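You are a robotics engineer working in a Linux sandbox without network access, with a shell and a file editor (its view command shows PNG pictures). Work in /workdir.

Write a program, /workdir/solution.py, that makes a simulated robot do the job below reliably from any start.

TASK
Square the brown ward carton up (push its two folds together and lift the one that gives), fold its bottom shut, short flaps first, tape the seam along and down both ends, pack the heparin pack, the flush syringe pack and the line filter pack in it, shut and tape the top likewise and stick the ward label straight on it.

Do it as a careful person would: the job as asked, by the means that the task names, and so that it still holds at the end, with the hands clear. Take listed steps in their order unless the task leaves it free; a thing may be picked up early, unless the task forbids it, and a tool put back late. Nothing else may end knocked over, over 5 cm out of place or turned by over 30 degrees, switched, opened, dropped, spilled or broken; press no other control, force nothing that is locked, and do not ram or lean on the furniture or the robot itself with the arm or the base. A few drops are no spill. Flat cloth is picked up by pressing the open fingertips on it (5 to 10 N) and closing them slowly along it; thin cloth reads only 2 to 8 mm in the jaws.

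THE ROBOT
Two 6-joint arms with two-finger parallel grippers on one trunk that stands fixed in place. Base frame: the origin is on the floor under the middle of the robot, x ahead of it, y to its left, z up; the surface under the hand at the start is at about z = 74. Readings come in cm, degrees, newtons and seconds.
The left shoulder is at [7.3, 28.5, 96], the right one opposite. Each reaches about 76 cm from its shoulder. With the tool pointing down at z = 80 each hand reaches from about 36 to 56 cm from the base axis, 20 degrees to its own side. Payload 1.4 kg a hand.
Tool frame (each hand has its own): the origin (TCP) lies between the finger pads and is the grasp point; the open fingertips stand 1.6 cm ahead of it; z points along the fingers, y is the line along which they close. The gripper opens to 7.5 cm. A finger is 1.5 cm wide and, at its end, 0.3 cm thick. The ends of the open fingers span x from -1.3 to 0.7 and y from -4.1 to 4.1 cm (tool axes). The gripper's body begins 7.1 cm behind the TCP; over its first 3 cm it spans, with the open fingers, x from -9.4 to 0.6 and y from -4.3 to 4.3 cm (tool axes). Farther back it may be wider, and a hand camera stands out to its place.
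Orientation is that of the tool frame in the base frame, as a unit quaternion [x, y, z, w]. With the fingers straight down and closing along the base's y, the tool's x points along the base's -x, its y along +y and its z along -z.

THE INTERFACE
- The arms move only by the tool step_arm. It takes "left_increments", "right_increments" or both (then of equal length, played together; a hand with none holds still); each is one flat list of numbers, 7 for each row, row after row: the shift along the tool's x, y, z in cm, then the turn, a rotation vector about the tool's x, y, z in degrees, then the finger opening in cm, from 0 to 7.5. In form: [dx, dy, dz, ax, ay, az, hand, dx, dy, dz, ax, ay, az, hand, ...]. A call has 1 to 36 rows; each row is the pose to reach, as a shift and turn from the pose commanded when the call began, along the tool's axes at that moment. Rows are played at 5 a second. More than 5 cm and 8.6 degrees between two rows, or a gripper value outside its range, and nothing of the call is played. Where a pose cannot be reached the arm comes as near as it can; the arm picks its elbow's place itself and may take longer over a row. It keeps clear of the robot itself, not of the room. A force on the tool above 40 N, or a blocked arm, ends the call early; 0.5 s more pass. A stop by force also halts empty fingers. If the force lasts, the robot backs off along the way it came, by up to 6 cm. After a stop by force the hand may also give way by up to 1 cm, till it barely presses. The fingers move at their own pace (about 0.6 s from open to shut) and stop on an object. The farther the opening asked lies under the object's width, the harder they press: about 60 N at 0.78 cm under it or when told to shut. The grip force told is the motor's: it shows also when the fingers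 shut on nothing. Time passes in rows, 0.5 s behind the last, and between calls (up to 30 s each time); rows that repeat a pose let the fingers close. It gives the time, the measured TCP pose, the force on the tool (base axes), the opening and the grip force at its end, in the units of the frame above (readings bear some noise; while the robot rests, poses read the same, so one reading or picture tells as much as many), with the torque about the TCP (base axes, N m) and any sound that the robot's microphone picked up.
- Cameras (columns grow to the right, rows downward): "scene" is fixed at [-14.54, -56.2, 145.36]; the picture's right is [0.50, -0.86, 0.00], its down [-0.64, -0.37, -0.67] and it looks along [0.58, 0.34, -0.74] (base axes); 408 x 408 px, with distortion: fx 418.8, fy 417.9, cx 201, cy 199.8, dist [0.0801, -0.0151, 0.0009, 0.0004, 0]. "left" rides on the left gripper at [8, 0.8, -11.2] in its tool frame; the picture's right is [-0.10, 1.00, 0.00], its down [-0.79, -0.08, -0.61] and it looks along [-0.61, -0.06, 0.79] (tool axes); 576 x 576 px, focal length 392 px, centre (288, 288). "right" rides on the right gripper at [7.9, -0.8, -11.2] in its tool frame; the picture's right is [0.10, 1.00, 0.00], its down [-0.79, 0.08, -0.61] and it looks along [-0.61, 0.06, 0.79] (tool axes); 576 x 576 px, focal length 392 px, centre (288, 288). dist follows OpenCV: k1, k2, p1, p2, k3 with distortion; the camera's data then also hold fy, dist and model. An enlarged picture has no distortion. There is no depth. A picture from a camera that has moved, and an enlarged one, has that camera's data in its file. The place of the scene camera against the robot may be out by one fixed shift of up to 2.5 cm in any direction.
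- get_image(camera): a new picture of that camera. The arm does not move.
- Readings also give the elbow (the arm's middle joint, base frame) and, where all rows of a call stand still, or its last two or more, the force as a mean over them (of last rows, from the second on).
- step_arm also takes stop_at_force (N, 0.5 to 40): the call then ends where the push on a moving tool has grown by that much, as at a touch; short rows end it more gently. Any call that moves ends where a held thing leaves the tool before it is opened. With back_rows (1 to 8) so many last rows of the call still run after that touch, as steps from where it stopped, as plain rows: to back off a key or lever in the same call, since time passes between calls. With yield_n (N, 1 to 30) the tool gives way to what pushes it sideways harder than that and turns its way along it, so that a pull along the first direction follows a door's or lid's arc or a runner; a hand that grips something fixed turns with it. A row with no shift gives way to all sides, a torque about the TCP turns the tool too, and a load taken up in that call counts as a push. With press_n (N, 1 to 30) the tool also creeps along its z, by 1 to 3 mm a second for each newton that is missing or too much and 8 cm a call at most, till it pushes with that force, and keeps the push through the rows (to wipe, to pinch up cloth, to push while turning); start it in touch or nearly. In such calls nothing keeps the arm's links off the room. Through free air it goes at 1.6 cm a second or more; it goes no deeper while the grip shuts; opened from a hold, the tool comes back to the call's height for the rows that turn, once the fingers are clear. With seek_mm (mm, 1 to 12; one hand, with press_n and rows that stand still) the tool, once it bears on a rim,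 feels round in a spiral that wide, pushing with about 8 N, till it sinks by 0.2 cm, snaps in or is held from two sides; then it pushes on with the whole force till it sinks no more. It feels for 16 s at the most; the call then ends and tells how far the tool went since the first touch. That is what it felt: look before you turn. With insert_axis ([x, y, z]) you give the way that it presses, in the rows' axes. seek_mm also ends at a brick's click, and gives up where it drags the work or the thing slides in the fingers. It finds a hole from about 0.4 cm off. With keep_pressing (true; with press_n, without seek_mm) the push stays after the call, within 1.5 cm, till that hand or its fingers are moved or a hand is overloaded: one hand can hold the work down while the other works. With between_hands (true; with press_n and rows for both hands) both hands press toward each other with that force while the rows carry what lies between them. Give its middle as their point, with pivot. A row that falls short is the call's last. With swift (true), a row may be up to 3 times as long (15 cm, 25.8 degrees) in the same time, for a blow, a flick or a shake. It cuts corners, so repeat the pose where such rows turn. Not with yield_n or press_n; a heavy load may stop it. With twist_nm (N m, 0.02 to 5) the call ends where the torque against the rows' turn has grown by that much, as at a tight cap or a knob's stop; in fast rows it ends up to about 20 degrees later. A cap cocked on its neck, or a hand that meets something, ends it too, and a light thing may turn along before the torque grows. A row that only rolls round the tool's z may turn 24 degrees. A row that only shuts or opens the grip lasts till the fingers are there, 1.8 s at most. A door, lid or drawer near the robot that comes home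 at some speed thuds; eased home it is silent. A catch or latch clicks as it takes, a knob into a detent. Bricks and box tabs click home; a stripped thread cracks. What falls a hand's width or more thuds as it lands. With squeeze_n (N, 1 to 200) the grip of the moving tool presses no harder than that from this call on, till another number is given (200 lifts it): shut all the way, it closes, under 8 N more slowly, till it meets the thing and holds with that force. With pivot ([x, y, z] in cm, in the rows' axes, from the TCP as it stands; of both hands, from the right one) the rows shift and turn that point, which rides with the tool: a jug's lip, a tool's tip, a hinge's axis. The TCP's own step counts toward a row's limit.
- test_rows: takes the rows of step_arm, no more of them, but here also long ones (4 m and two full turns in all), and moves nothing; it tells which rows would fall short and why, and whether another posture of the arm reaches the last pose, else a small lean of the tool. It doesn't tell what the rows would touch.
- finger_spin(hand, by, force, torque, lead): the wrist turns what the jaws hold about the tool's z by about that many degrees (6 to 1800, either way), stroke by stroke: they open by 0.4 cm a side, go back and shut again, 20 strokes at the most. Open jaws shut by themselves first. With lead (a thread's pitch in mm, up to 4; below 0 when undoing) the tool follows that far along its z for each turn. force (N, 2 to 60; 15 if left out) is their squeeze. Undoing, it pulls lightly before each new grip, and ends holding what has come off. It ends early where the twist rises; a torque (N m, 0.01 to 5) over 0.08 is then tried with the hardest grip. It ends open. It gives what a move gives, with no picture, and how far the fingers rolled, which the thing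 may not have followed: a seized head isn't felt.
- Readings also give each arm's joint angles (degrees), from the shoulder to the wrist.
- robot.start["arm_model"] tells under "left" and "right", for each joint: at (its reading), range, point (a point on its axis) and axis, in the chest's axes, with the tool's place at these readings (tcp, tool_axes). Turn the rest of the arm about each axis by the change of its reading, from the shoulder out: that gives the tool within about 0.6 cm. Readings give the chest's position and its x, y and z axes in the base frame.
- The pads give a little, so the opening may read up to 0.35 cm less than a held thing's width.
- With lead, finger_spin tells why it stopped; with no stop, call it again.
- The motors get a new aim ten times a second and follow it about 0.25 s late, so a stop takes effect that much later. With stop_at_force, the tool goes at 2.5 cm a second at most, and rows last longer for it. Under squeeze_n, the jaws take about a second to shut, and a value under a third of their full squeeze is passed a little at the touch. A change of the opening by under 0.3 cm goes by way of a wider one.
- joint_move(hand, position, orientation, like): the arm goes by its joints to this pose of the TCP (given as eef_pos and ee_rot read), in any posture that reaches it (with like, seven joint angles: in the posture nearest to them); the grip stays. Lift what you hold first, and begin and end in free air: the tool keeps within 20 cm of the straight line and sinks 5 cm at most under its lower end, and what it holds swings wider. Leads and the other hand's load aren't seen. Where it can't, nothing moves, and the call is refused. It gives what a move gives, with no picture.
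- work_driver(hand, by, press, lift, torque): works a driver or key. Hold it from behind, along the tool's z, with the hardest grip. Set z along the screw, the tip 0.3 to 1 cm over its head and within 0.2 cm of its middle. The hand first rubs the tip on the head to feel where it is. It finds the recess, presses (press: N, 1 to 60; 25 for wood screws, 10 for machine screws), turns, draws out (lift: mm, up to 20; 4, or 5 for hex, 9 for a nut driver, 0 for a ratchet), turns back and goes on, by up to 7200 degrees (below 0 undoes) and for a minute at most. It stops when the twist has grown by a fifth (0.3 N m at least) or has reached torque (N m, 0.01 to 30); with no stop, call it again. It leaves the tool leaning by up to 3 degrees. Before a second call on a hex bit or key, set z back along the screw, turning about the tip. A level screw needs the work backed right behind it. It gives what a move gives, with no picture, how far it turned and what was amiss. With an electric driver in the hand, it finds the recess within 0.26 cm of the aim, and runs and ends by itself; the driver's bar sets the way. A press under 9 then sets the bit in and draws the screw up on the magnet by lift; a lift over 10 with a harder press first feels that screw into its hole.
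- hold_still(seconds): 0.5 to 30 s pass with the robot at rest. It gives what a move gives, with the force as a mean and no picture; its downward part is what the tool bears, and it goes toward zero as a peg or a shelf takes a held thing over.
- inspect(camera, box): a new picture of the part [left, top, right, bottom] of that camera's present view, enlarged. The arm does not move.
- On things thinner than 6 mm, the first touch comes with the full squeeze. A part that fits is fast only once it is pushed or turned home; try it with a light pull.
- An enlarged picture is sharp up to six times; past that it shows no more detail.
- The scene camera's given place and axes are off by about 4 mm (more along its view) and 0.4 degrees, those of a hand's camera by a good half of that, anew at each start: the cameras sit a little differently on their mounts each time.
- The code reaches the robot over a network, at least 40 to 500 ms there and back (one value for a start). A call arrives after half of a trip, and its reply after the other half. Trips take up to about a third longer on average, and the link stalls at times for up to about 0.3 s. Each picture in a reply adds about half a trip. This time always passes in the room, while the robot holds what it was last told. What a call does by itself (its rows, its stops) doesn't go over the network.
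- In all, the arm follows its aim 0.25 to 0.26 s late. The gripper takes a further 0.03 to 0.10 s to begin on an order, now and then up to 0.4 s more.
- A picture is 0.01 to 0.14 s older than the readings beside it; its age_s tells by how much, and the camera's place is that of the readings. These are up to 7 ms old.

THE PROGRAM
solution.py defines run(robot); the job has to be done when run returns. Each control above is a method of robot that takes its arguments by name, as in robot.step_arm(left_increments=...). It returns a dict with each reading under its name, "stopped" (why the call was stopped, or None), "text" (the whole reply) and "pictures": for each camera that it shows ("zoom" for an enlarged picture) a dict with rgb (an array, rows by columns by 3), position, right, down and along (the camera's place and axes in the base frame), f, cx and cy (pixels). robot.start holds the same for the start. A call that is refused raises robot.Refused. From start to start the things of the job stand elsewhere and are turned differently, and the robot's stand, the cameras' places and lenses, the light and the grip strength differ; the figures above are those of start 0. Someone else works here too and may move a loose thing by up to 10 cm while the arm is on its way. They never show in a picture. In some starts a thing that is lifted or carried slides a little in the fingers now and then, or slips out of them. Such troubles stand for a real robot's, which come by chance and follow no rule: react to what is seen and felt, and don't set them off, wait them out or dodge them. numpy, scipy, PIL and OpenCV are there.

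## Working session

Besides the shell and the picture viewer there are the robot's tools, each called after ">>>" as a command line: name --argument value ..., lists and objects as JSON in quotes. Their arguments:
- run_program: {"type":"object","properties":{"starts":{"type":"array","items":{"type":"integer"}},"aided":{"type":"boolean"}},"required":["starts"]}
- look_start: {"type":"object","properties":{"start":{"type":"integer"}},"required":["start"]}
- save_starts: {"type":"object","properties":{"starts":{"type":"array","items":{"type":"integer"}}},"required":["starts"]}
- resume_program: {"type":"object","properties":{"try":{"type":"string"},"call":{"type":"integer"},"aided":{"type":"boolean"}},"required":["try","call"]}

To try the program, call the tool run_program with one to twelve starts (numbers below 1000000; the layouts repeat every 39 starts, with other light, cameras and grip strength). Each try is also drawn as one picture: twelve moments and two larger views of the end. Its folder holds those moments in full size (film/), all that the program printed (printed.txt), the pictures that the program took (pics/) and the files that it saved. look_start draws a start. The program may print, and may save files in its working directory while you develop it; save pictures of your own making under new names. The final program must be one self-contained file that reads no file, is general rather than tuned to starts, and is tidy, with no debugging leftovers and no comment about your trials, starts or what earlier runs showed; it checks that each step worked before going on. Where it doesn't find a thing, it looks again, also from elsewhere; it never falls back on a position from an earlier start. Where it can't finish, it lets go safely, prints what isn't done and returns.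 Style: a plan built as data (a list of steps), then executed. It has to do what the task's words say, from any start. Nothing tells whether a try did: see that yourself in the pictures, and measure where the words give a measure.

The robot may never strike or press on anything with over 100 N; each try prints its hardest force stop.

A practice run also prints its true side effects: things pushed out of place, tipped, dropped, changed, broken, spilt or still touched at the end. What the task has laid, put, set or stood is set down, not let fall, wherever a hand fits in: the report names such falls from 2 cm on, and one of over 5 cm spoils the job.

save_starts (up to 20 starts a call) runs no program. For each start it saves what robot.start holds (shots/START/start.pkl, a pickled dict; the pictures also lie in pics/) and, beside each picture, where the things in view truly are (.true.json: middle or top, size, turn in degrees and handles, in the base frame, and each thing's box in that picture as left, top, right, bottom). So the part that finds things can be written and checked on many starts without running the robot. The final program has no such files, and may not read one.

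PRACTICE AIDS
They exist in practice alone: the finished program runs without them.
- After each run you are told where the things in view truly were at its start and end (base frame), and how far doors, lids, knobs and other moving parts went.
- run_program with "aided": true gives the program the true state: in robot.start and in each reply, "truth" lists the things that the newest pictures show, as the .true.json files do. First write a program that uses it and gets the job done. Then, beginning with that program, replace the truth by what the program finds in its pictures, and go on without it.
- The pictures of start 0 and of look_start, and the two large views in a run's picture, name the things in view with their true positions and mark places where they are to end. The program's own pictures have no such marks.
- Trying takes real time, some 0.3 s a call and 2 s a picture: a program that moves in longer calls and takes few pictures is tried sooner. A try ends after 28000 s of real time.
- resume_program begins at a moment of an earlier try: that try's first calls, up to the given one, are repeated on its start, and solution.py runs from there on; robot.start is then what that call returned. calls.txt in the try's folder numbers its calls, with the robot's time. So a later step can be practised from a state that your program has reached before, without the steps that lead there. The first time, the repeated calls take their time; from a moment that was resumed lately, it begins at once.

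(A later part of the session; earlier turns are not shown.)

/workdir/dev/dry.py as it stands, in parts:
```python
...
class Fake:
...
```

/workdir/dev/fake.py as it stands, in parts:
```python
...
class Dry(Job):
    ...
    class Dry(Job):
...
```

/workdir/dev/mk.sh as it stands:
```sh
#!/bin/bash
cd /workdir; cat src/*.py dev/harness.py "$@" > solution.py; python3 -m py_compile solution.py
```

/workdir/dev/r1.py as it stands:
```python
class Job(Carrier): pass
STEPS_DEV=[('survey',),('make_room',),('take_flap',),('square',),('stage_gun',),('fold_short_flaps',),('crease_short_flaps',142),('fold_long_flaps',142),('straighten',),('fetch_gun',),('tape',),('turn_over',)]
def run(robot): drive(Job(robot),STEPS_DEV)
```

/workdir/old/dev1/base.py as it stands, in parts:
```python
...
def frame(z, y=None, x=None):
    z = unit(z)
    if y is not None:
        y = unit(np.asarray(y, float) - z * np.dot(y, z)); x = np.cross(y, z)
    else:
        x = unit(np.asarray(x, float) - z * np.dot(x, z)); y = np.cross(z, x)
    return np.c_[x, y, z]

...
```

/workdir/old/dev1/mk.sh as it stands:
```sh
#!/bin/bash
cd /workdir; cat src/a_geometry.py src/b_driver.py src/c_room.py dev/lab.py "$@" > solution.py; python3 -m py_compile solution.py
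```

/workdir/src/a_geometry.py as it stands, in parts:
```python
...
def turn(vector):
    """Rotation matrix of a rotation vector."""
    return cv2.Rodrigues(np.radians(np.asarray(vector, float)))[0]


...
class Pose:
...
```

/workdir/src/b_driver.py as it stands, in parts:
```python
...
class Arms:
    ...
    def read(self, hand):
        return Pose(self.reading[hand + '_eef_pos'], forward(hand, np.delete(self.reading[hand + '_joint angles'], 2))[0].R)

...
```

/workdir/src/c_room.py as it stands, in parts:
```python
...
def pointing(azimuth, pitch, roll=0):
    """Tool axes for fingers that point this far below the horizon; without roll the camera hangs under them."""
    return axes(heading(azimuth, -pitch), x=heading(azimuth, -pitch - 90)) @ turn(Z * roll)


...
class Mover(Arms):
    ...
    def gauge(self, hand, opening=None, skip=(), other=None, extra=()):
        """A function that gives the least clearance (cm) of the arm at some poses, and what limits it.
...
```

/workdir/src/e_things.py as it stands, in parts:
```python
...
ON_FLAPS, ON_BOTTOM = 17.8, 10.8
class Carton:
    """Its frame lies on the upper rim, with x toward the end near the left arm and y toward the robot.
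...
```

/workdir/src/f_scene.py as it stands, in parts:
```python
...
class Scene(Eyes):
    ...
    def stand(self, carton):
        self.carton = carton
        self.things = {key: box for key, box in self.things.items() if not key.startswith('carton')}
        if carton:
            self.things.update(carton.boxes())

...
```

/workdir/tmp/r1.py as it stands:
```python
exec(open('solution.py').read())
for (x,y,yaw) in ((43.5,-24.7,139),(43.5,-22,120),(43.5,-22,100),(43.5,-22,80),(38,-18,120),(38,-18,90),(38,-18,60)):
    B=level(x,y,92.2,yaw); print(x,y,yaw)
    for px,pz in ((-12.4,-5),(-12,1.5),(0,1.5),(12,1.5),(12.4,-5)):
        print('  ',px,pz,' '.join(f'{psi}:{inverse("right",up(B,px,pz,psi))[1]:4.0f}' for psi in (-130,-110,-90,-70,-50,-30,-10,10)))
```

```bash
cd /workdir && dev/mk.sh dev/r1.py; cat tmp/last.sh
```

```text
#!/bin/bash
# usage: last.sh cols size pattern...   montage of the newest run's pictures
cd /workdir; R=$(ls -d runs/* | sort -V | tail -1); c=$1; s=$2; shift 2; F=""
for p in "$@"; do F="$F $(ls $R/pics/$p.png 2>/dev/null | grep -v /000_)"; done
python3 tmp/mont.py tmp/m.png $c $s $F
```

>>> run_program --starts '[22,7]' --aided true

```text
start 22: the program ran to its end; ended at 256 s after 114 calls; force stops 0; side effects: wc box left bottom is still touched; wc box front bottom is still touched; picture: runs/059_start22/film.png
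truly, at the start (base frame, cm): brown ward carton middle [51.3, -27.7, 74.2], turned -133.0 degrees; heparin pack middle [60.4, -4.8, 76.1], turned -135.0 degrees; brown ward carton inside top [47.9, -24.5, 81.8], turned -133.0 degrees; flush syringe pack middle [67.6, -9.9, 75.8], turned -116.0 degrees; line filter pack middle [73.7, -28.7, 76.0], turned 63.0 degrees; ward label middle [79.2, -13.8, 81.5], turned -128.0 degrees; brown ward carton back bottom flap middle [34.4, -32.4, 75.1], turned to 0.0 degrees (shut 90.0, open 0.0); brown ward carton back wall middle [41.1, -38.7, 75.1], turned to 178.0 degrees (shut 90.0, open 0.0); brown ward carton front bottom flap middle [44.6, -21.5, 74.2], turned to 0.0 degrees (shut 90.0, open 0.0); brown ward carton left bottom flap middle [47.3, -19.2, 74.8], turned to 0.0 degrees (shut 90.0, open 0.0); red tape gun middle [26.2, -54.9, 76.9], turned -41.0 degrees; brown ward carton back top flap middle [47.7, -44.9, 75.1], turned to 0.0 degrees (shut 90.0, open 0.0); brown ward carton left wall middle [53.7, -25.2, 74.8], turned to 2.0 degrees (shut 90.0, open 0.0); brown ward carton front top flap middle [58.0, -34.0, 74.2], turned to 0.0 degrees (shut 90.0, open 0.0); brown ward carton left top flap middle [60.1, -31.1, 74.8], turned to 0.0 degrees (shut 90.0, open 0.0)
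truly, at the end (base frame, cm): brown ward carton middle [34.4, -20.7, 88.1], turned -46.0 degrees; brown ward carton inside top [38.9, -14.4, 92.7], turned -46.0 degrees; flush syringe pack middle [67.6, -9.9, 75.8], turned -116.0 degrees; line filter pack middle [73.7, -28.7, 76.0], turned 63.0 degrees; ward label middle [79.2, -13.8, 81.5], turned -128.0 degrees; brown ward carton left bottom flap middle [33.9, -9.0, 88.4], turned to 122.4 degrees (shut 90.0, open 0.0); brown ward carton left wall middle [32.3, -7.5, 84.6], turned to 92.8 degrees (shut 90.0, open 0.0); brown ward carton back bottom flap middle [44.1, -6.7, 96.5], turned to -22.0 degrees (shut 90.0, open 0.0); brown ward carton right bottom flap middle [43.2, -19.2, 95.7], turned to 78.6 degrees (shut 90.0, open 0.0); brown ward carton front bottom flap middle [32.3, -18.9, 96.8], turned to -2.9 degrees (shut 90.0, open 0.0); brown ward carton back wall middle [45.0, -9.6, 88.0], turned to 87.2 degrees (shut 90.0, open 0.0); brown ward carton right wall middle [47.1, -22.9, 91.5], turned to 92.8 degrees (shut 90.0, open 0.0); brown ward carton left top flap middle [34.3, -9.4, 76.3], turned to 0.3 degrees (shut 90.0, open 0.0); brown ward carton front top flap middle [36.5, -22.6, 79.4], turned to 1.8 degrees (shut 90.0, open 0.0); brown ward carton back top flap middle [46.9, -11.6, 79.3], turned to 1.2 degrees (shut 90.0, open 0.0); brown ward carton right top flap middle [48.9, -24.7, 83.2], turned to 0.8 degrees (shut 90.0, open 0.0)
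truly, parts that move: brown ward carton back bottom flap turns from 90 (shut) to 0 (open) degrees: 0 at the start, -48.9 to 0 on the way, -22 at the end; brown ward carton back wall turns from 90 (shut) to 0 (open) degrees: 178 at the start, 45 to 178 on the way, 87.2 at the end; brown ward carton front bottom flap turns from 90 (shut) to 0 (open) degrees: 0 at the start, -2.9 to 0.1 on the way, -2.9 at the end; brown ward carton left bottom flap turns from 90 (shut) to 0 (open) degrees: 0 at the start, -45.7 to 135.6 on the way, 122.4 at the end; brown ward carton back top flap turns from 90 (shut) to 0 (open) degrees: 0 at the start, -0.5 to 1.4 on the way, 1.2 at the end; brown ward carton left wall turns from 90 (shut) to 0 (open) degrees: 2 at the start, 2 to 135 on the way, 92.8 at the end; brown ward carton front top flap turns from 90 (shut) to 0 (open) degrees: 0 at the start, -0.2 to 2.5 on the way, 1.8 at the end; brown ward carton left top flap turns from 90 (shut) to 0 (open) degrees: 0 at the start, 0 to 0.3 on the way, 0.3 at the end
1.5] -127.0 36 lbf=-22 lw=110 rtf=1 rw=110
#62 hanging [ 37.85 -16.38  86.6 ] [ 50.15 -34.62  86.6 ] l[36.1, -10.7, 93.1] r[49.7, -28.2, 90.3] b[49.1, -14.9, 92.3] [36.7, -23.9, 91.1] -52.0 85 lbf=-32 lw=88 rw=88
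#64 down l[38.9, -15.0, 87.3] b[52.5, -18.9, 87.7] [40.1, -27.9, 86.9] -49.0 87 ftf=2 lbf=-26 lw=85
   carton [ 46.9 -22.9 131.3  -4.7 -23.8   0.   -1.2   0.6] 229 0.96 ('miss', array([-0.4, -0.4,  0.2]), 'lbf=-23 lw=84 rw=84')
== 3 square #70 60s 
   stage [ 26. -55. -41.] [ 26. -55. -41.] [ 32. -49.   9.]
== 4 stage_gun #82 19s 
#87 bent {'near': 113, 'far': 105} l[38.8, -14.5, 86.9] r[55.0, -29.9, 86.9] b[52.4, -16.8, 86.9] [41.4, -27.5, 86.9] -43.0 90 bbf=-2 btf=1 fbf=-2 lbf=116 lw=87 rbf=116 rtf=1 rw=87
   carton [ 46.3 -22.2 138.3  -2.5  59.1  -1.9  60.2   2.2] 241 0.85 ('miss', array([-0.4, -0.3,  2. ]), 'lbf=63 lw=87 rbf=63 rw=87')
   carton [ 46.4 -22.3 138.4  -2.4 -18.6  -1.5  -1.1   1.4] 181 0.69 ('miss', array([-0.3, -0.4,  2.2]), 'lbf=63 lw=87 rbf=63 rw=87')
   carton [ 46.6 -22.4 138.7  -2.  -19.4  -2.1  60.6   1.9] 239 0.77 ('miss', array([-0.1, -0.4,  2.5]), 'lbf=63 lw=87 rbf=63 rw=87')
   carton [ 46.3 -22.3 136.   -2.5  60.1  -0.8  -0.7  -2.2] 177 0.85 ('miss', array([-0.4, -0.3, -0.2]), 'lbf=63 lw=87 rbf=63 rw=87')
== 5 fold_short_flaps #92 22s 
#96 bent {'far': 147} l[39.1, -14.4, 86.9] r[55.2, -30.0, 86.9] b[52.8, -17.0, 86.9] [41.5, -27.4, 86.9] -44.0 90 bbf=-1 btf=1 fbf=-1 lbf=62 lw=86 rbf=142 rw=86
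#101 bent {'near': 149} l[36.9, -12.1, 86.9] r[52.3, -28.3, 86.9] b[50.4, -15.2, 86.9] [38.8, -25.2, 86.9] -47.0 90 bbf=-1 fbf=-1 lbf=136 lw=87 rbf=79 rw=87
   carton [ 44.3 -20.5 132.6  -2.1  76.2  -1.3  76.7  -2.7] 228 0.97 ('miss', array([-0.3, -0.4, -0.6]), 'lbf=76 lw=87 rbf=79 rw=87')
== 6 crease_short_flaps #106 29s 
   hold [10.   2.6  0.3] [-0.76  0.07 -0.64] (np.float64(1.6570714612781083), 'carton inner flap')
   along 5 [ 0.25 -0.34 -0.91]
#113 bent {'outer': 97} l[32.6, -7.7, 84.8] r[47.2, -23.3, 91.5] b[45.4, -10.2, 88.2] [34.4, -20.9, 88.1] -47.0 89 bbf=-22 btf=1 fbf=-3 ftf=2 lbf=123 lw=91 rbf=96 rtf=1 rw=91
  ! 114 ['right hand out of reach, approached as far as the arm can: row 12 (row 12: joint 4 at its end (1 is at the shoulder); short by 0.6 cm and 0.0 degrees)']
TROUBLE 114 fold_long_flaps right hand out of reach, approached as far as the arm can: row 12 (row 12: joint 4 at its end (1 is at the shoulder); short by 0.6 cm and 0.0 degrees) ['fold_long_flaps:1572', 'fold_long_flap:1564', 'fold:1516', 'play:357']

start 7: the program ran to its end; ended at 352 s after 191 calls; force stops 0; side effects: wc box front bottom is still touched; wc box right bottom is still touched; picture: runs/059_start7/film.png
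truly, at the start (base frame, cm): brown ward carton middle [30.2, -31.4, 74.2], turned -132.0 degrees; heparin pack middle [60.5, -10.8, 76.1], turned -15.0 degrees; brown ward carton inside top [26.7, -28.2, 81.8], turned -132.0 degrees; flush syringe pack middle [50.9, -22.1, 75.8], turned -130.0 degrees; line filter pack middle [44.8, -9.8, 76.0], turned -125.0 degrees; ward label middle [64.2, -26.0, 81.5], turned -162.0 degrees; brown ward carton left wall middle [32.5, -28.8, 74.8], turned to 2.0 degrees (shut 90.0, open 0.0); brown ward carton left bottom flap middle [26.0, -22.9, 74.8], turned to 0.0 degrees (shut 90.0, open 0.0); brown ward carton front bottom flap middle [23.4, -25.3, 74.2], turned to 0.0 degrees (shut 90.0, open 0.0); brown ward carton left top flap middle [39.1, -34.6, 74.8], turned to 0.0 degrees (shut 90.0, open 0.0); brown ward carton back wall middle [20.2, -42.6, 75.1], turned to 178.0 degrees (shut 90.0, open 0.0); brown ward carton front top flap middle [37.0, -37.5, 74.2], turned to 0.0 degrees (shut 90.0, open 0.0); brown ward carton back bottom flap middle [13.4, -36.5, 75.1], turned to 0.0 degrees (shut 90.0, open 0.0); brown ward carton back top flap middle [27.0, -48.6, 75.1], turned to 0.0 degrees (shut 90.0, open 0.0); red tape gun middle [5.8, -60.4, 76.9], turned -23.0 degrees; carton leaflet middle [47.6, -65.7, 87.3], turned -125.0 degrees
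truly, at the end (base frame, cm): brown ward carton middle [16.9, -15.7, 89.4], turned -90.0 degrees; heparin pack middle [60.5, -10.8, 76.1], turned -15.0 degrees; brown ward carton inside top [24.8, -11.7, 91.3], turned -90.0 degrees; flush syringe pack middle [63.6, -41.6, 75.8], turned -43.0 degrees; line filter pack middle [47.6, -3.6, 76.0], turned -125.0 degrees; ward label middle [64.2, -26.0, 81.5], turned -162.0 degrees; brown ward carton left bottom flap middle [24.8, -7.8, 85.1], turned to 82.3 degrees (shut 90.0, open 0.0); brown ward carton left wall middle [24.6, -11.0, 79.3], turned to 89.1 degrees (shut 90.0, open 0.0); brown ward carton front bottom flap middle [16.6, -7.5, 93.4], turned to -9.1 degrees (shut 90.0, open 0.0); brown ward carton back bottom flap middle [32.5, -8.0, 93.4], turned to 1.5 degrees (shut 90.0, open 0.0); brown ward carton back wall middle [32.3, -16.2, 89.3], turned to 90.9 degrees (shut 90.0, open 0.0); brown ward carton right bottom flap middle [24.9, -13.4, 99.3], turned to 62.7 degrees (shut 90.0, open 0.0); brown ward carton right wall middle [24.6, -20.9, 99.4], turned to 89.1 degrees (shut 90.0, open 0.0); brown ward carton front top flap middle [16.7, -23.9, 85.3], turned to 0.8 degrees (shut 90.0, open 0.0); brown ward carton back top flap middle [32.0, -24.4, 85.3], turned to 0.7 degrees (shut 90.0, open 0.0); brown ward carton right top flap middle [24.3, -28.7, 95.5], turned to 1.0 degrees (shut 90.0, open 0.0)
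truly, parts that move: brown ward carton left wall turns from 90 (shut) to 0 (open) degrees: 2 at the start, 2 to 135 on the way, 89.1 at the end; brown ward carton left bottom flap turns from 90 (shut) to 0 (open) degrees: 0 at the start, -45.4 to 145.6 on the way, 82.3 at the end; brown ward carton front bottom flap turns from 90 (shut) to 0 (open) degrees: 0 at the start, -10 to 0.1 on the way, -9.1 at the end; brown ward carton left top flap turns from 90 (shut) to 0 (open) degrees: 0 at the start, 0 to 3 on the way, 3 at the end; brown ward carton back wall turns from 90 (shut) to 0 (open) degrees: 178 at the start, 45 to 178 on the way, 90.9 at the end; brown ward carton front top flap turns from 90 (shut) to 0 (open) degrees: 0 at the start, -0.8 to 7.5 on the way, 0.8 at the end; brown ward carton back bottom flap turns from 90 (shut) to 0 (open) degrees: 0 at the start, -1.4 to 1.5 on the way, 1.5 at the end; brown ward carton back top flap turns from 90 (shut) to 0 (open) degrees: 0 at the start, -0.7 to 1.3 on the way, 0.7 at the end
  59.1  -9.7  48.4  -3.4] 223 0.84 ('miss', array([0.2, 0.7, 1.3]), 'fbf=-10 lbf=60 lw=84 rbf=15 rw=84')
   carton [ 39.  -18.9 140.8  -5.3 -21.   -9.7   7.3  -3.3] 176 0.64 ('miss', array([0.8, 0.4, 2.5]), 'fbf=-10 lbf=60 lw=84 rbf=15 rw=84')
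   carton [ 40.5 -20.1 143.6 -12.6 -14.9  -3.9  49.4   0.1] 151 0.53 ('miss', array([ 2.3, -0.7,  5.4]), 'fbf=-10 lbf=60 lw=84 rbf=15 rw=84')
   carton [ 38.5 -18.7 139.8  -6.2  58.9  -9.9  12.6  -2.8] 233 0.96 ('miss', array([0.3, 0.7, 1.5]), 'fbf=-10 lbf=60 lw=84 rbf=15 rw=84')
#165 bent {'near': 114, 'far': 112} l[29.2, -11.0, 86.9] r[45.6, -26.3, 86.9] b[42.9, -13.3, 86.9] [31.9, -24.0, 86.9] -43.0 90 bbf=-1 fbf=-10 lbf=118 lw=87 rbf=115 rtf=1 rw=87
   carton [ 37.6 -17.6 137.4  -2.6  61.7 -10.1  59.9  -4.9] 249 0.88 ('miss', array([0.4, 0.8, 0.6]), 'fbf=-10 lbf=65 lw=87 rbf=61 rw=87')
   carton [ 37.6 -17.6 137.4  -2.6  61.7 -10.1  12.3  -4.8] 209 0.81 ('miss', array([0.3, 0.9, 0.6]), 'fbf=-10 lbf=65 lw=87 rbf=61 rw=87')
   carton [ 37.6 -17.6 137.4  -2.5  61.4 -10.1  60.   -4.8] 247 0.88 ('miss', array([0.4, 0.9, 0.6]), 'fbf=-10 lbf=65 lw=87 rbf=61 rw=87')
   carton [ 37.6 -17.6 137.4  -2.6  61.9 -10.1  12.2  -4.7] 209 0.81 ('miss', array([0.3, 0.8, 0.6]), 'fbf=-10 lbf=65 lw=87 rbf=61 rw=87')
== 5 fold_short_flaps #170 50s 
#175 bent {'far': 147} l[29.4, -11.8, 86.9] r[46.1, -26.7, 86.9] b[43.3, -13.9, 86.9] [32.3, -24.6, 86.9] -42.0 90 bbf=-1 btf=1 fbf=-10 lbf=65 lw=86 rbf=140 rtf=1 rw=86
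#180 bent {'near': 148} l[27.9, -10.2, 86.9] r[44.3, -25.4, 86.9] b[41.5, -12.4, 86.9] [30.6, -23.2, 86.9] -43.0 90 bbf=-1 btf=1 fbf=-10 lbf=141 lw=87 rbf=76 rw=87
   carton [ 36.8 -17.3 137.5  -2.3  77.2  -9.9  78.2  -4.5] 250 0.92 ('miss', array([0.2, 0.7, 0.7]), 'fbf=-10 lbf=78 lw=87 rbf=61 rw=87')
== 6 crease_short_flaps #185 31s 
   hold [10.   2.6  0.3] [-0.84  0.22 -0.5 ] (np.float64(1.5957874444112434), 'arm')
   along 5 [ 0.16 -0.2  -0.97]
#190 bent {'outer': 92} l[24.7, -10.9, 79.3] r[23.9, -20.7, 99.4] b[31.9, -16.1, 89.3] [16.6, -15.5, 89.4] -95.0 89 bbf=2 btf=1 fbf=-9 ftf=1 lbf=82 lw=91 rbf=62 rtf=1 rw=91
  ! 191 ['right hand out of reach, approached as far as the arm can: row 10 (row 10: joint 4 at its end (1 is at the shoulder); short by 0.6 cm and 0.0 degrees)']
TROUBLE 191 fold_long_flaps right hand out of reach, approached as far as the arm can: row 10 (row 10: joint 4 at its end (1 is at the shoulder); short by 0.6 cm and 0.0 degrees) ['fold_long_flaps:1572', 'fold_long_flap:1564', 'fold:1516', 'play:357']
```

```bash
cd /workdir && cat > tmp/tw.py <<'EOF'
import sys
src=open('/workdir/dev/dry.py').read().split("verbose='-v'")[0]; exec(src)
f=Fake(7); b=f.job=Dry(f); b.things={}
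for site in ([41,-24],[44,-25.5],[39.5,-18],[38,-16.5],[42,-18]):
  out=[]
  for yaw in (108,116,124):
    b.stand(Carton([*site,yaw,0,78,0,78,0],ON_BOTTOM)); o=[]
    for wall in ('outer','inner'):
        res=[]
        for pitch in range(-10,46,5):
            s=1 if wall=='inner' else -1
            P=lambda ph:b.carton.frame@Pose([0,7.5*s,.4],turn(X*ph*s))@Pose([9.3,0,5.8],pointing(180,pitch))
            r=b.gauge('left',2,('pack','arm','carton'))([P(0)@Pose(Z*-6),P(0),P(45),P(65),P(83)]); res.append((round(r[0],1),pitch,r[1][:5]))
        o.append(max(res))
    out.append(f'{yaw}: '+' '.join(f'{a}/{p}/{w}' for a,p,w in o))
  print(site,' | '.join(out))
EOF
python3 tmp/tw.py
```

```text
[41, -24] 108: 1.1/20/cross 3.0/40/reach | 116: 0.4/5/reach 3.0/45/left  | 124: -0.7/0/cross 3.0/40/left 
[44, -25.5] 108: 2.8/25/reach 3.1/35/left  | 116: 2.2/15/reach 3.0/45/left  | 124: 1.3/5/cross 2.9/45/left 
[39.5, -18] 108: -1.0/25/cross 3.3/30/left  | 116: -1.2/45/cross 3.3/40/left  | 124: -1.8/45/cross 3.3/45/left 
[38, -16.5] 108: -1.4/45/cross 3.4/30/left  | 116: -1.8/35/cross 3.4/40/left  | 124: -2.1/45/cross 3.4/45/left 
[42, -18] 108: 0.4/30/reach 3.4/30/left  | 116: -0.5/20/cross 3.3/40/left  | 124: -0.8/45/cross 3.3/45/left 
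```

```bash
cd /workdir && sed -e 's/   touch/ t/g' runs/059_start7/printed.txt | cut -c1-200 | head -42
```

```text
== 0 survey #16 29s fla[0.3 0.5 1.5] tap[0.5 0.1 1.9] war[-0.   1.1  2. ] hep[-0.   1.2  0.6] flu[0.2 1.1 0.7] lin[-0.2  0.9  0.6]
   site [ 41. -24. 124.] bench [ 27.52 -36.52] 18 True
   slide line filter pack left [44.64 -8.92] [47.64 -2.92] 0 room 3.0
 t 0.2 -0.1 t 0.6 0.05 t 1.0 0.13   slide flush syringe pack right [ 51.1  -21.46] [ 64.6  -40.96] 0 room 1.8
 t 0.2 0.22 t 0.6 0.37 t 1.0 0.43   site [ 41. -24. 124.] bench [ 37.15 -36.93] 47 True
   slide flat carton right [ 25.15 -36.93] [ 37.15 -36.93] 0 room 4.5
 t 0.2 0.23 t 0.6 0.64 t 1.0 0.9 t 1.4 1.02 t 1.8 1.09   site [ 41. -24. 124.] bench [ 36.35 -35.46] 36 False
== 1 make_room #53 56s 
   pin [-1.  -5.   0.9]
 t 0.2 -0.39 t 0.6 -0.3   floor 0.3
#73 edge 1.3 [ 7.07 12.24  1.28] [42.0, -32.0, 74.2] -143.0 0 lw=2
#75 nudged [6.79 9.25 7.13] l[44.8, -29.9, 74.8] b[30.0, -41.0, 75.1] [42.0, -32.0, 74.2] -143.0 0 lw=2
#82 pinched 0.0 l[44.8, -29.9, 74.8] b[30.0, -41.0, 75.1] [42.0, -32.0, 74.2] -143.0 0 lw=2
   pin [-1.  -5.   0.9]
 t 0.2 -0.42 t 0.6 -0.3   floor 0.3
#103 edge 1.18 [ 7.09 12.24  1.26] [42.0, -32.0, 74.2] -143.0 0 lw=2
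#105 nudged [ 7.18 10.76  5.73] l[44.9, -29.9, 74.8] b[30.0, -41.0, 75.1] [42.0, -32.0, 74.2] -143.0 0 lbf=-36 lw=2
#111 pinched 0.29 l[45.2, -30.1, 74.8] b[30.1, -40.9, 75.1] [42.3, -32.2, 74.2] -144.0 0 lbf=-45 lw=2
== 2 take_flap #112 72s 
#116 aloft [ 54.65  -9.71 102.35] [ 42.76 -23.89 102.35] l[53.1, -11.3, 100.7] b[39.3, -23.5, 100.0] [50.2, -13.2, 99.2] -139.0 20 btf=-1 lbf=-18 lw=7
#120 rolled 90 l[47.6, -15.2, 94.0] r[31.5, -30.7, 94.8] b[40.0, -23.8, 102.0] [39.0, -22.1, 86.8] -136.0 7 btf=-1 lbf=-9 lw=86 rtf=1 rw=86
#122 rolled 147 l[45.1, -18.8, 94.2] r[34.9, -38.5, 95.7] b[44.2, -24.6, 99.8] [35.7, -32.8, 90.1] -118.0 20 btf=-1 lbf=-23 lw=135 rtf=1 rw=135
#124 rolled 75 l[49.7, -13.5, 95.2] r[38.6, -27.7, 82.1] b[43.3, -22.6, 96.0] [45.0, -18.6, 81.3] -128.0 37 btf=-1 lbf=-22 lw=111 rw=111
#128 hanging [ 34.85 -14.88  86.6 ] [ 47.15 -33.12  86.6 ] l[32.7, -10.4, 92.3] r[46.0, -28.2, 89.3] b[45.7, -15.0, 91.7] [33.1, -23.6, 89.9] -53.0 83 btf=-1 lbf=-32 lw=88 rw=88
#130 down l[35.3, -15.6, 87.3] b[49.2, -19.5, 87.9] [36.5, -28.3, 86.8] -47.0 86 btf=-1 ftf=8 lbf=-28 lw=82
   carton [ 43.7 -22.  135.4  -7.7 -23.4  -0.6  -0.3   0.3] 223 0.96 ('miss', array([0.3, 0.9, 1.5]), 'lbf=-23 lw=82 rw=82')
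== 3 square #136 49s 
   stage [  6. -60. -21.] [  6. -60. -21.] [  6. -60. -31.]
== 4 stage_gun #150 20s 
#155 bent {'near': 112, 'far': 88} l[33.6, -15.1, 86.9] r[50.8, -29.4, 86.9] b[47.3, -16.5, 86.9] [37.1, -28.0, 86.9] -40.0 90 bbf=-1 fbf=-10 lbf=115 lw=88 rbf=34 rtf=1 rw=88
   carton [ 38.5 -18.6 139.6  -6.3  59.1  -9.7  48.4  -3.4] 223 0.84 ('miss', array([0.2, 0.7, 1.3]), 'fbf=-10 lbf=60 lw=84 rbf=15 rw=84')
   carton [ 39.  -18.9 140.8  -5.3 -21.   -9.7   7.3  -3.3] 176 0.64 ('miss', array([0.8, 0.4, 2.5]), 'fbf=-10 lbf=60 lw=84 rbf=15 rw=84')
   carton [ 40.5 -20.1 143.6 -12.6 -14.9  -3.9  49.4   0.1] 151 0.53 ('miss', array([ 2.3, -0.7,  5.4]), 'fbf=-10 lbf=60 lw=84 rbf=15 rw=84')
   carton [ 38.5 -18.7 139.8  -6.2  58.9  -9.9  12.6  -2.8] 233 0.96 ('miss', array([0.3, 0.7, 1.5]), 'fbf=-10 lbf=60 lw=84 rbf=15 rw=84')
#165 bent {'near': 114, 'far': 112} l[29.2, -11.0, 86.9] r[45.6, -26.3, 86.9] b[42.9, -13.3, 86.9] [31.9, -24.0, 86.9] -43.0 90 bbf=-1 fbf=-10 lbf=118 lw=87 rbf=115 rtf=1 rw=87
   carton [ 37.6 -17.6 137.4  -2.6  61.7 -10.1  59.9  -4.9] 249 0.88 ('miss', array([0.4, 0.8, 0.6]), 'fbf=-10 lbf=65 lw=87 rbf=61 rw=87')
   carton [ 37.6 -17.6 137.4  -2.6  61.7 -10.1  12.3  -4.8] 209 0.81 ('miss', array([0.3, 0.9, 0.6]), 'fbf=-10 lbf=65 lw=87 rbf=61 rw=87')
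   carton [ 37.6 -17.6 137.4  -2.5  61.4 -10.1  60.   -4.8] 247 0.88 ('miss', array([0.4, 0.9, 0.6]), 'fbf=-10 lbf=65 lw=87 rbf=61 rw=87')
   carton [ 37.6 -17.6 137.4  -2.6  61.9 -10.1  12.2  -4.7] 209 0.81 ('miss', array([0.3, 0.8, 0.6]), 'fbf=-10 lbf=65 lw=87 rbf=61 rw=87')
== 5 fold_short_flaps #170 50s 
#175 bent {'far': 147} l[29.4, -11.8, 86.9] r[46.1, -26.7, 86.9] b[43.3, -13.9, 86.9] [32.3, -24.6, 86.9] -42.0 90 bbf=-1 btf=1 fbf=-10 lbf=65 lw=86 rbf=140 rtf=1 rw=86
#180 bent {'near': 148} l[27.9, -10.2, 86.9] r[44.3, -25.4, 86.9] b[41.5, -12.4, 86.9] [30.6, -23.2, 86.9] -43.0 90 bbf=-1 btf=1 fbf=-10 lbf=141 lw=87 rbf=76 rw=87
```

```bash
cd /workdir && grep -h "out of reach" runs/*/printed.txt | cut -c1-260 | sed 's/^[^[]*\[//' | sort | uniq | head -20
```

```text
"left hand out of reach, approached as far as the arm can: row 1 (row 1: the arm can't take that pose from this posture; short by 1.2 cm and 0.0 degree"]
"left hand out of reach, approached as far as the arm can: row 1 (row 1: the arm would meet the robot's body; short by 0.3 cm and 0.0 degrees)"]
"left hand out of reach, approached as far as the arm can: row 1 (row 1: the arm would meet the robot's body; short by 0.4 cm and 0.0 degrees)"]
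"left hand out of reach, approached as far as the arm can: row 1 (row 1: the arm would meet the robot's body; short by 2.6 cm and 0.0 degrees)"]
"left hand out of reach, approached as far as the arm can: row 1 (row 1: the arm would meet the robot's body; short by 2.7 cm and 0.0 degrees)"]
"left hand out of reach, approached as far as the arm can: row 1 (row 1: the arm would meet the robot's body; short by 2.8 cm and 0.0 degrees)"]
"left hand out of reach, approached as far as the arm can: row 1 (row 1: the arm would meet the robot's body; short by 2.9 cm and 0.0 degrees)"]
"left hand out of reach, approached as far as the arm can: row 1 (row 1: the arm would meet the robot's body; short by 3.0 cm and 0.0 degrees)"]
"left hand out of reach, approached as far as the arm can: row 2 (row 2: the arm would meet the robot's body; short by 0.5 cm and 0.0 degrees)"]
"left hand out of reach, approached as far as the arm can: row 2 (row 2: the arm would meet the robot's body; short by 0.6 cm and 0.0 degrees)"]
"left hand out of reach, approached as far as the arm can: row 4 (row 4: the arm would meet the robot's body; short by 1.1 cm and 0.0 degrees)"]
"left hand out of reach, approached as far as the arm can: row 4 (row 4: the arm would meet the robot's body; short by 2.3 cm and 0.0 degrees)"]
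'fold_long_flaps:1572', 'fold_long_flap:1564', 'fold:1516', 'play:357']
'left hand out of reach, approached as far as the arm can: row 5 (row 5: the arm would meet the other arm; short by 1.5 cm and 3.0 degrees)']
'right hand out of reach, approached as far as the arm can: row 1 (row 1: joint 6 at its end (1 is at the shoulder); short by 0.4 cm and 1.0 degrees)']
'right hand out of reach, approached as far as the arm can: row 1 (row 1: the arm would meet the other arm; short by 1.0 cm and 0.0 degrees)']
'right hand out of reach, approached as far as the arm can: row 1 (row 1: the arm would meet the other arm; short by 1.4 cm and 7.0 degrees)']
'right hand out of reach, approached as far as the arm can: row 10 (row 10: joint 4 at its end (1 is at the shoulder); short by 0.6 cm and 0.0 degrees)']
'right hand out of reach, approached as far as the arm can: row 12 (row 12: joint 4 at its end (1 is at the shoulder); short by 0.6 cm and 0.0 degrees)']
'right hand out of reach, approached as far as the arm can: row 2 (row 2: joint 4 at its end (1 is at the shoulder); short by 0.4 cm and 2.0 degrees)']
```

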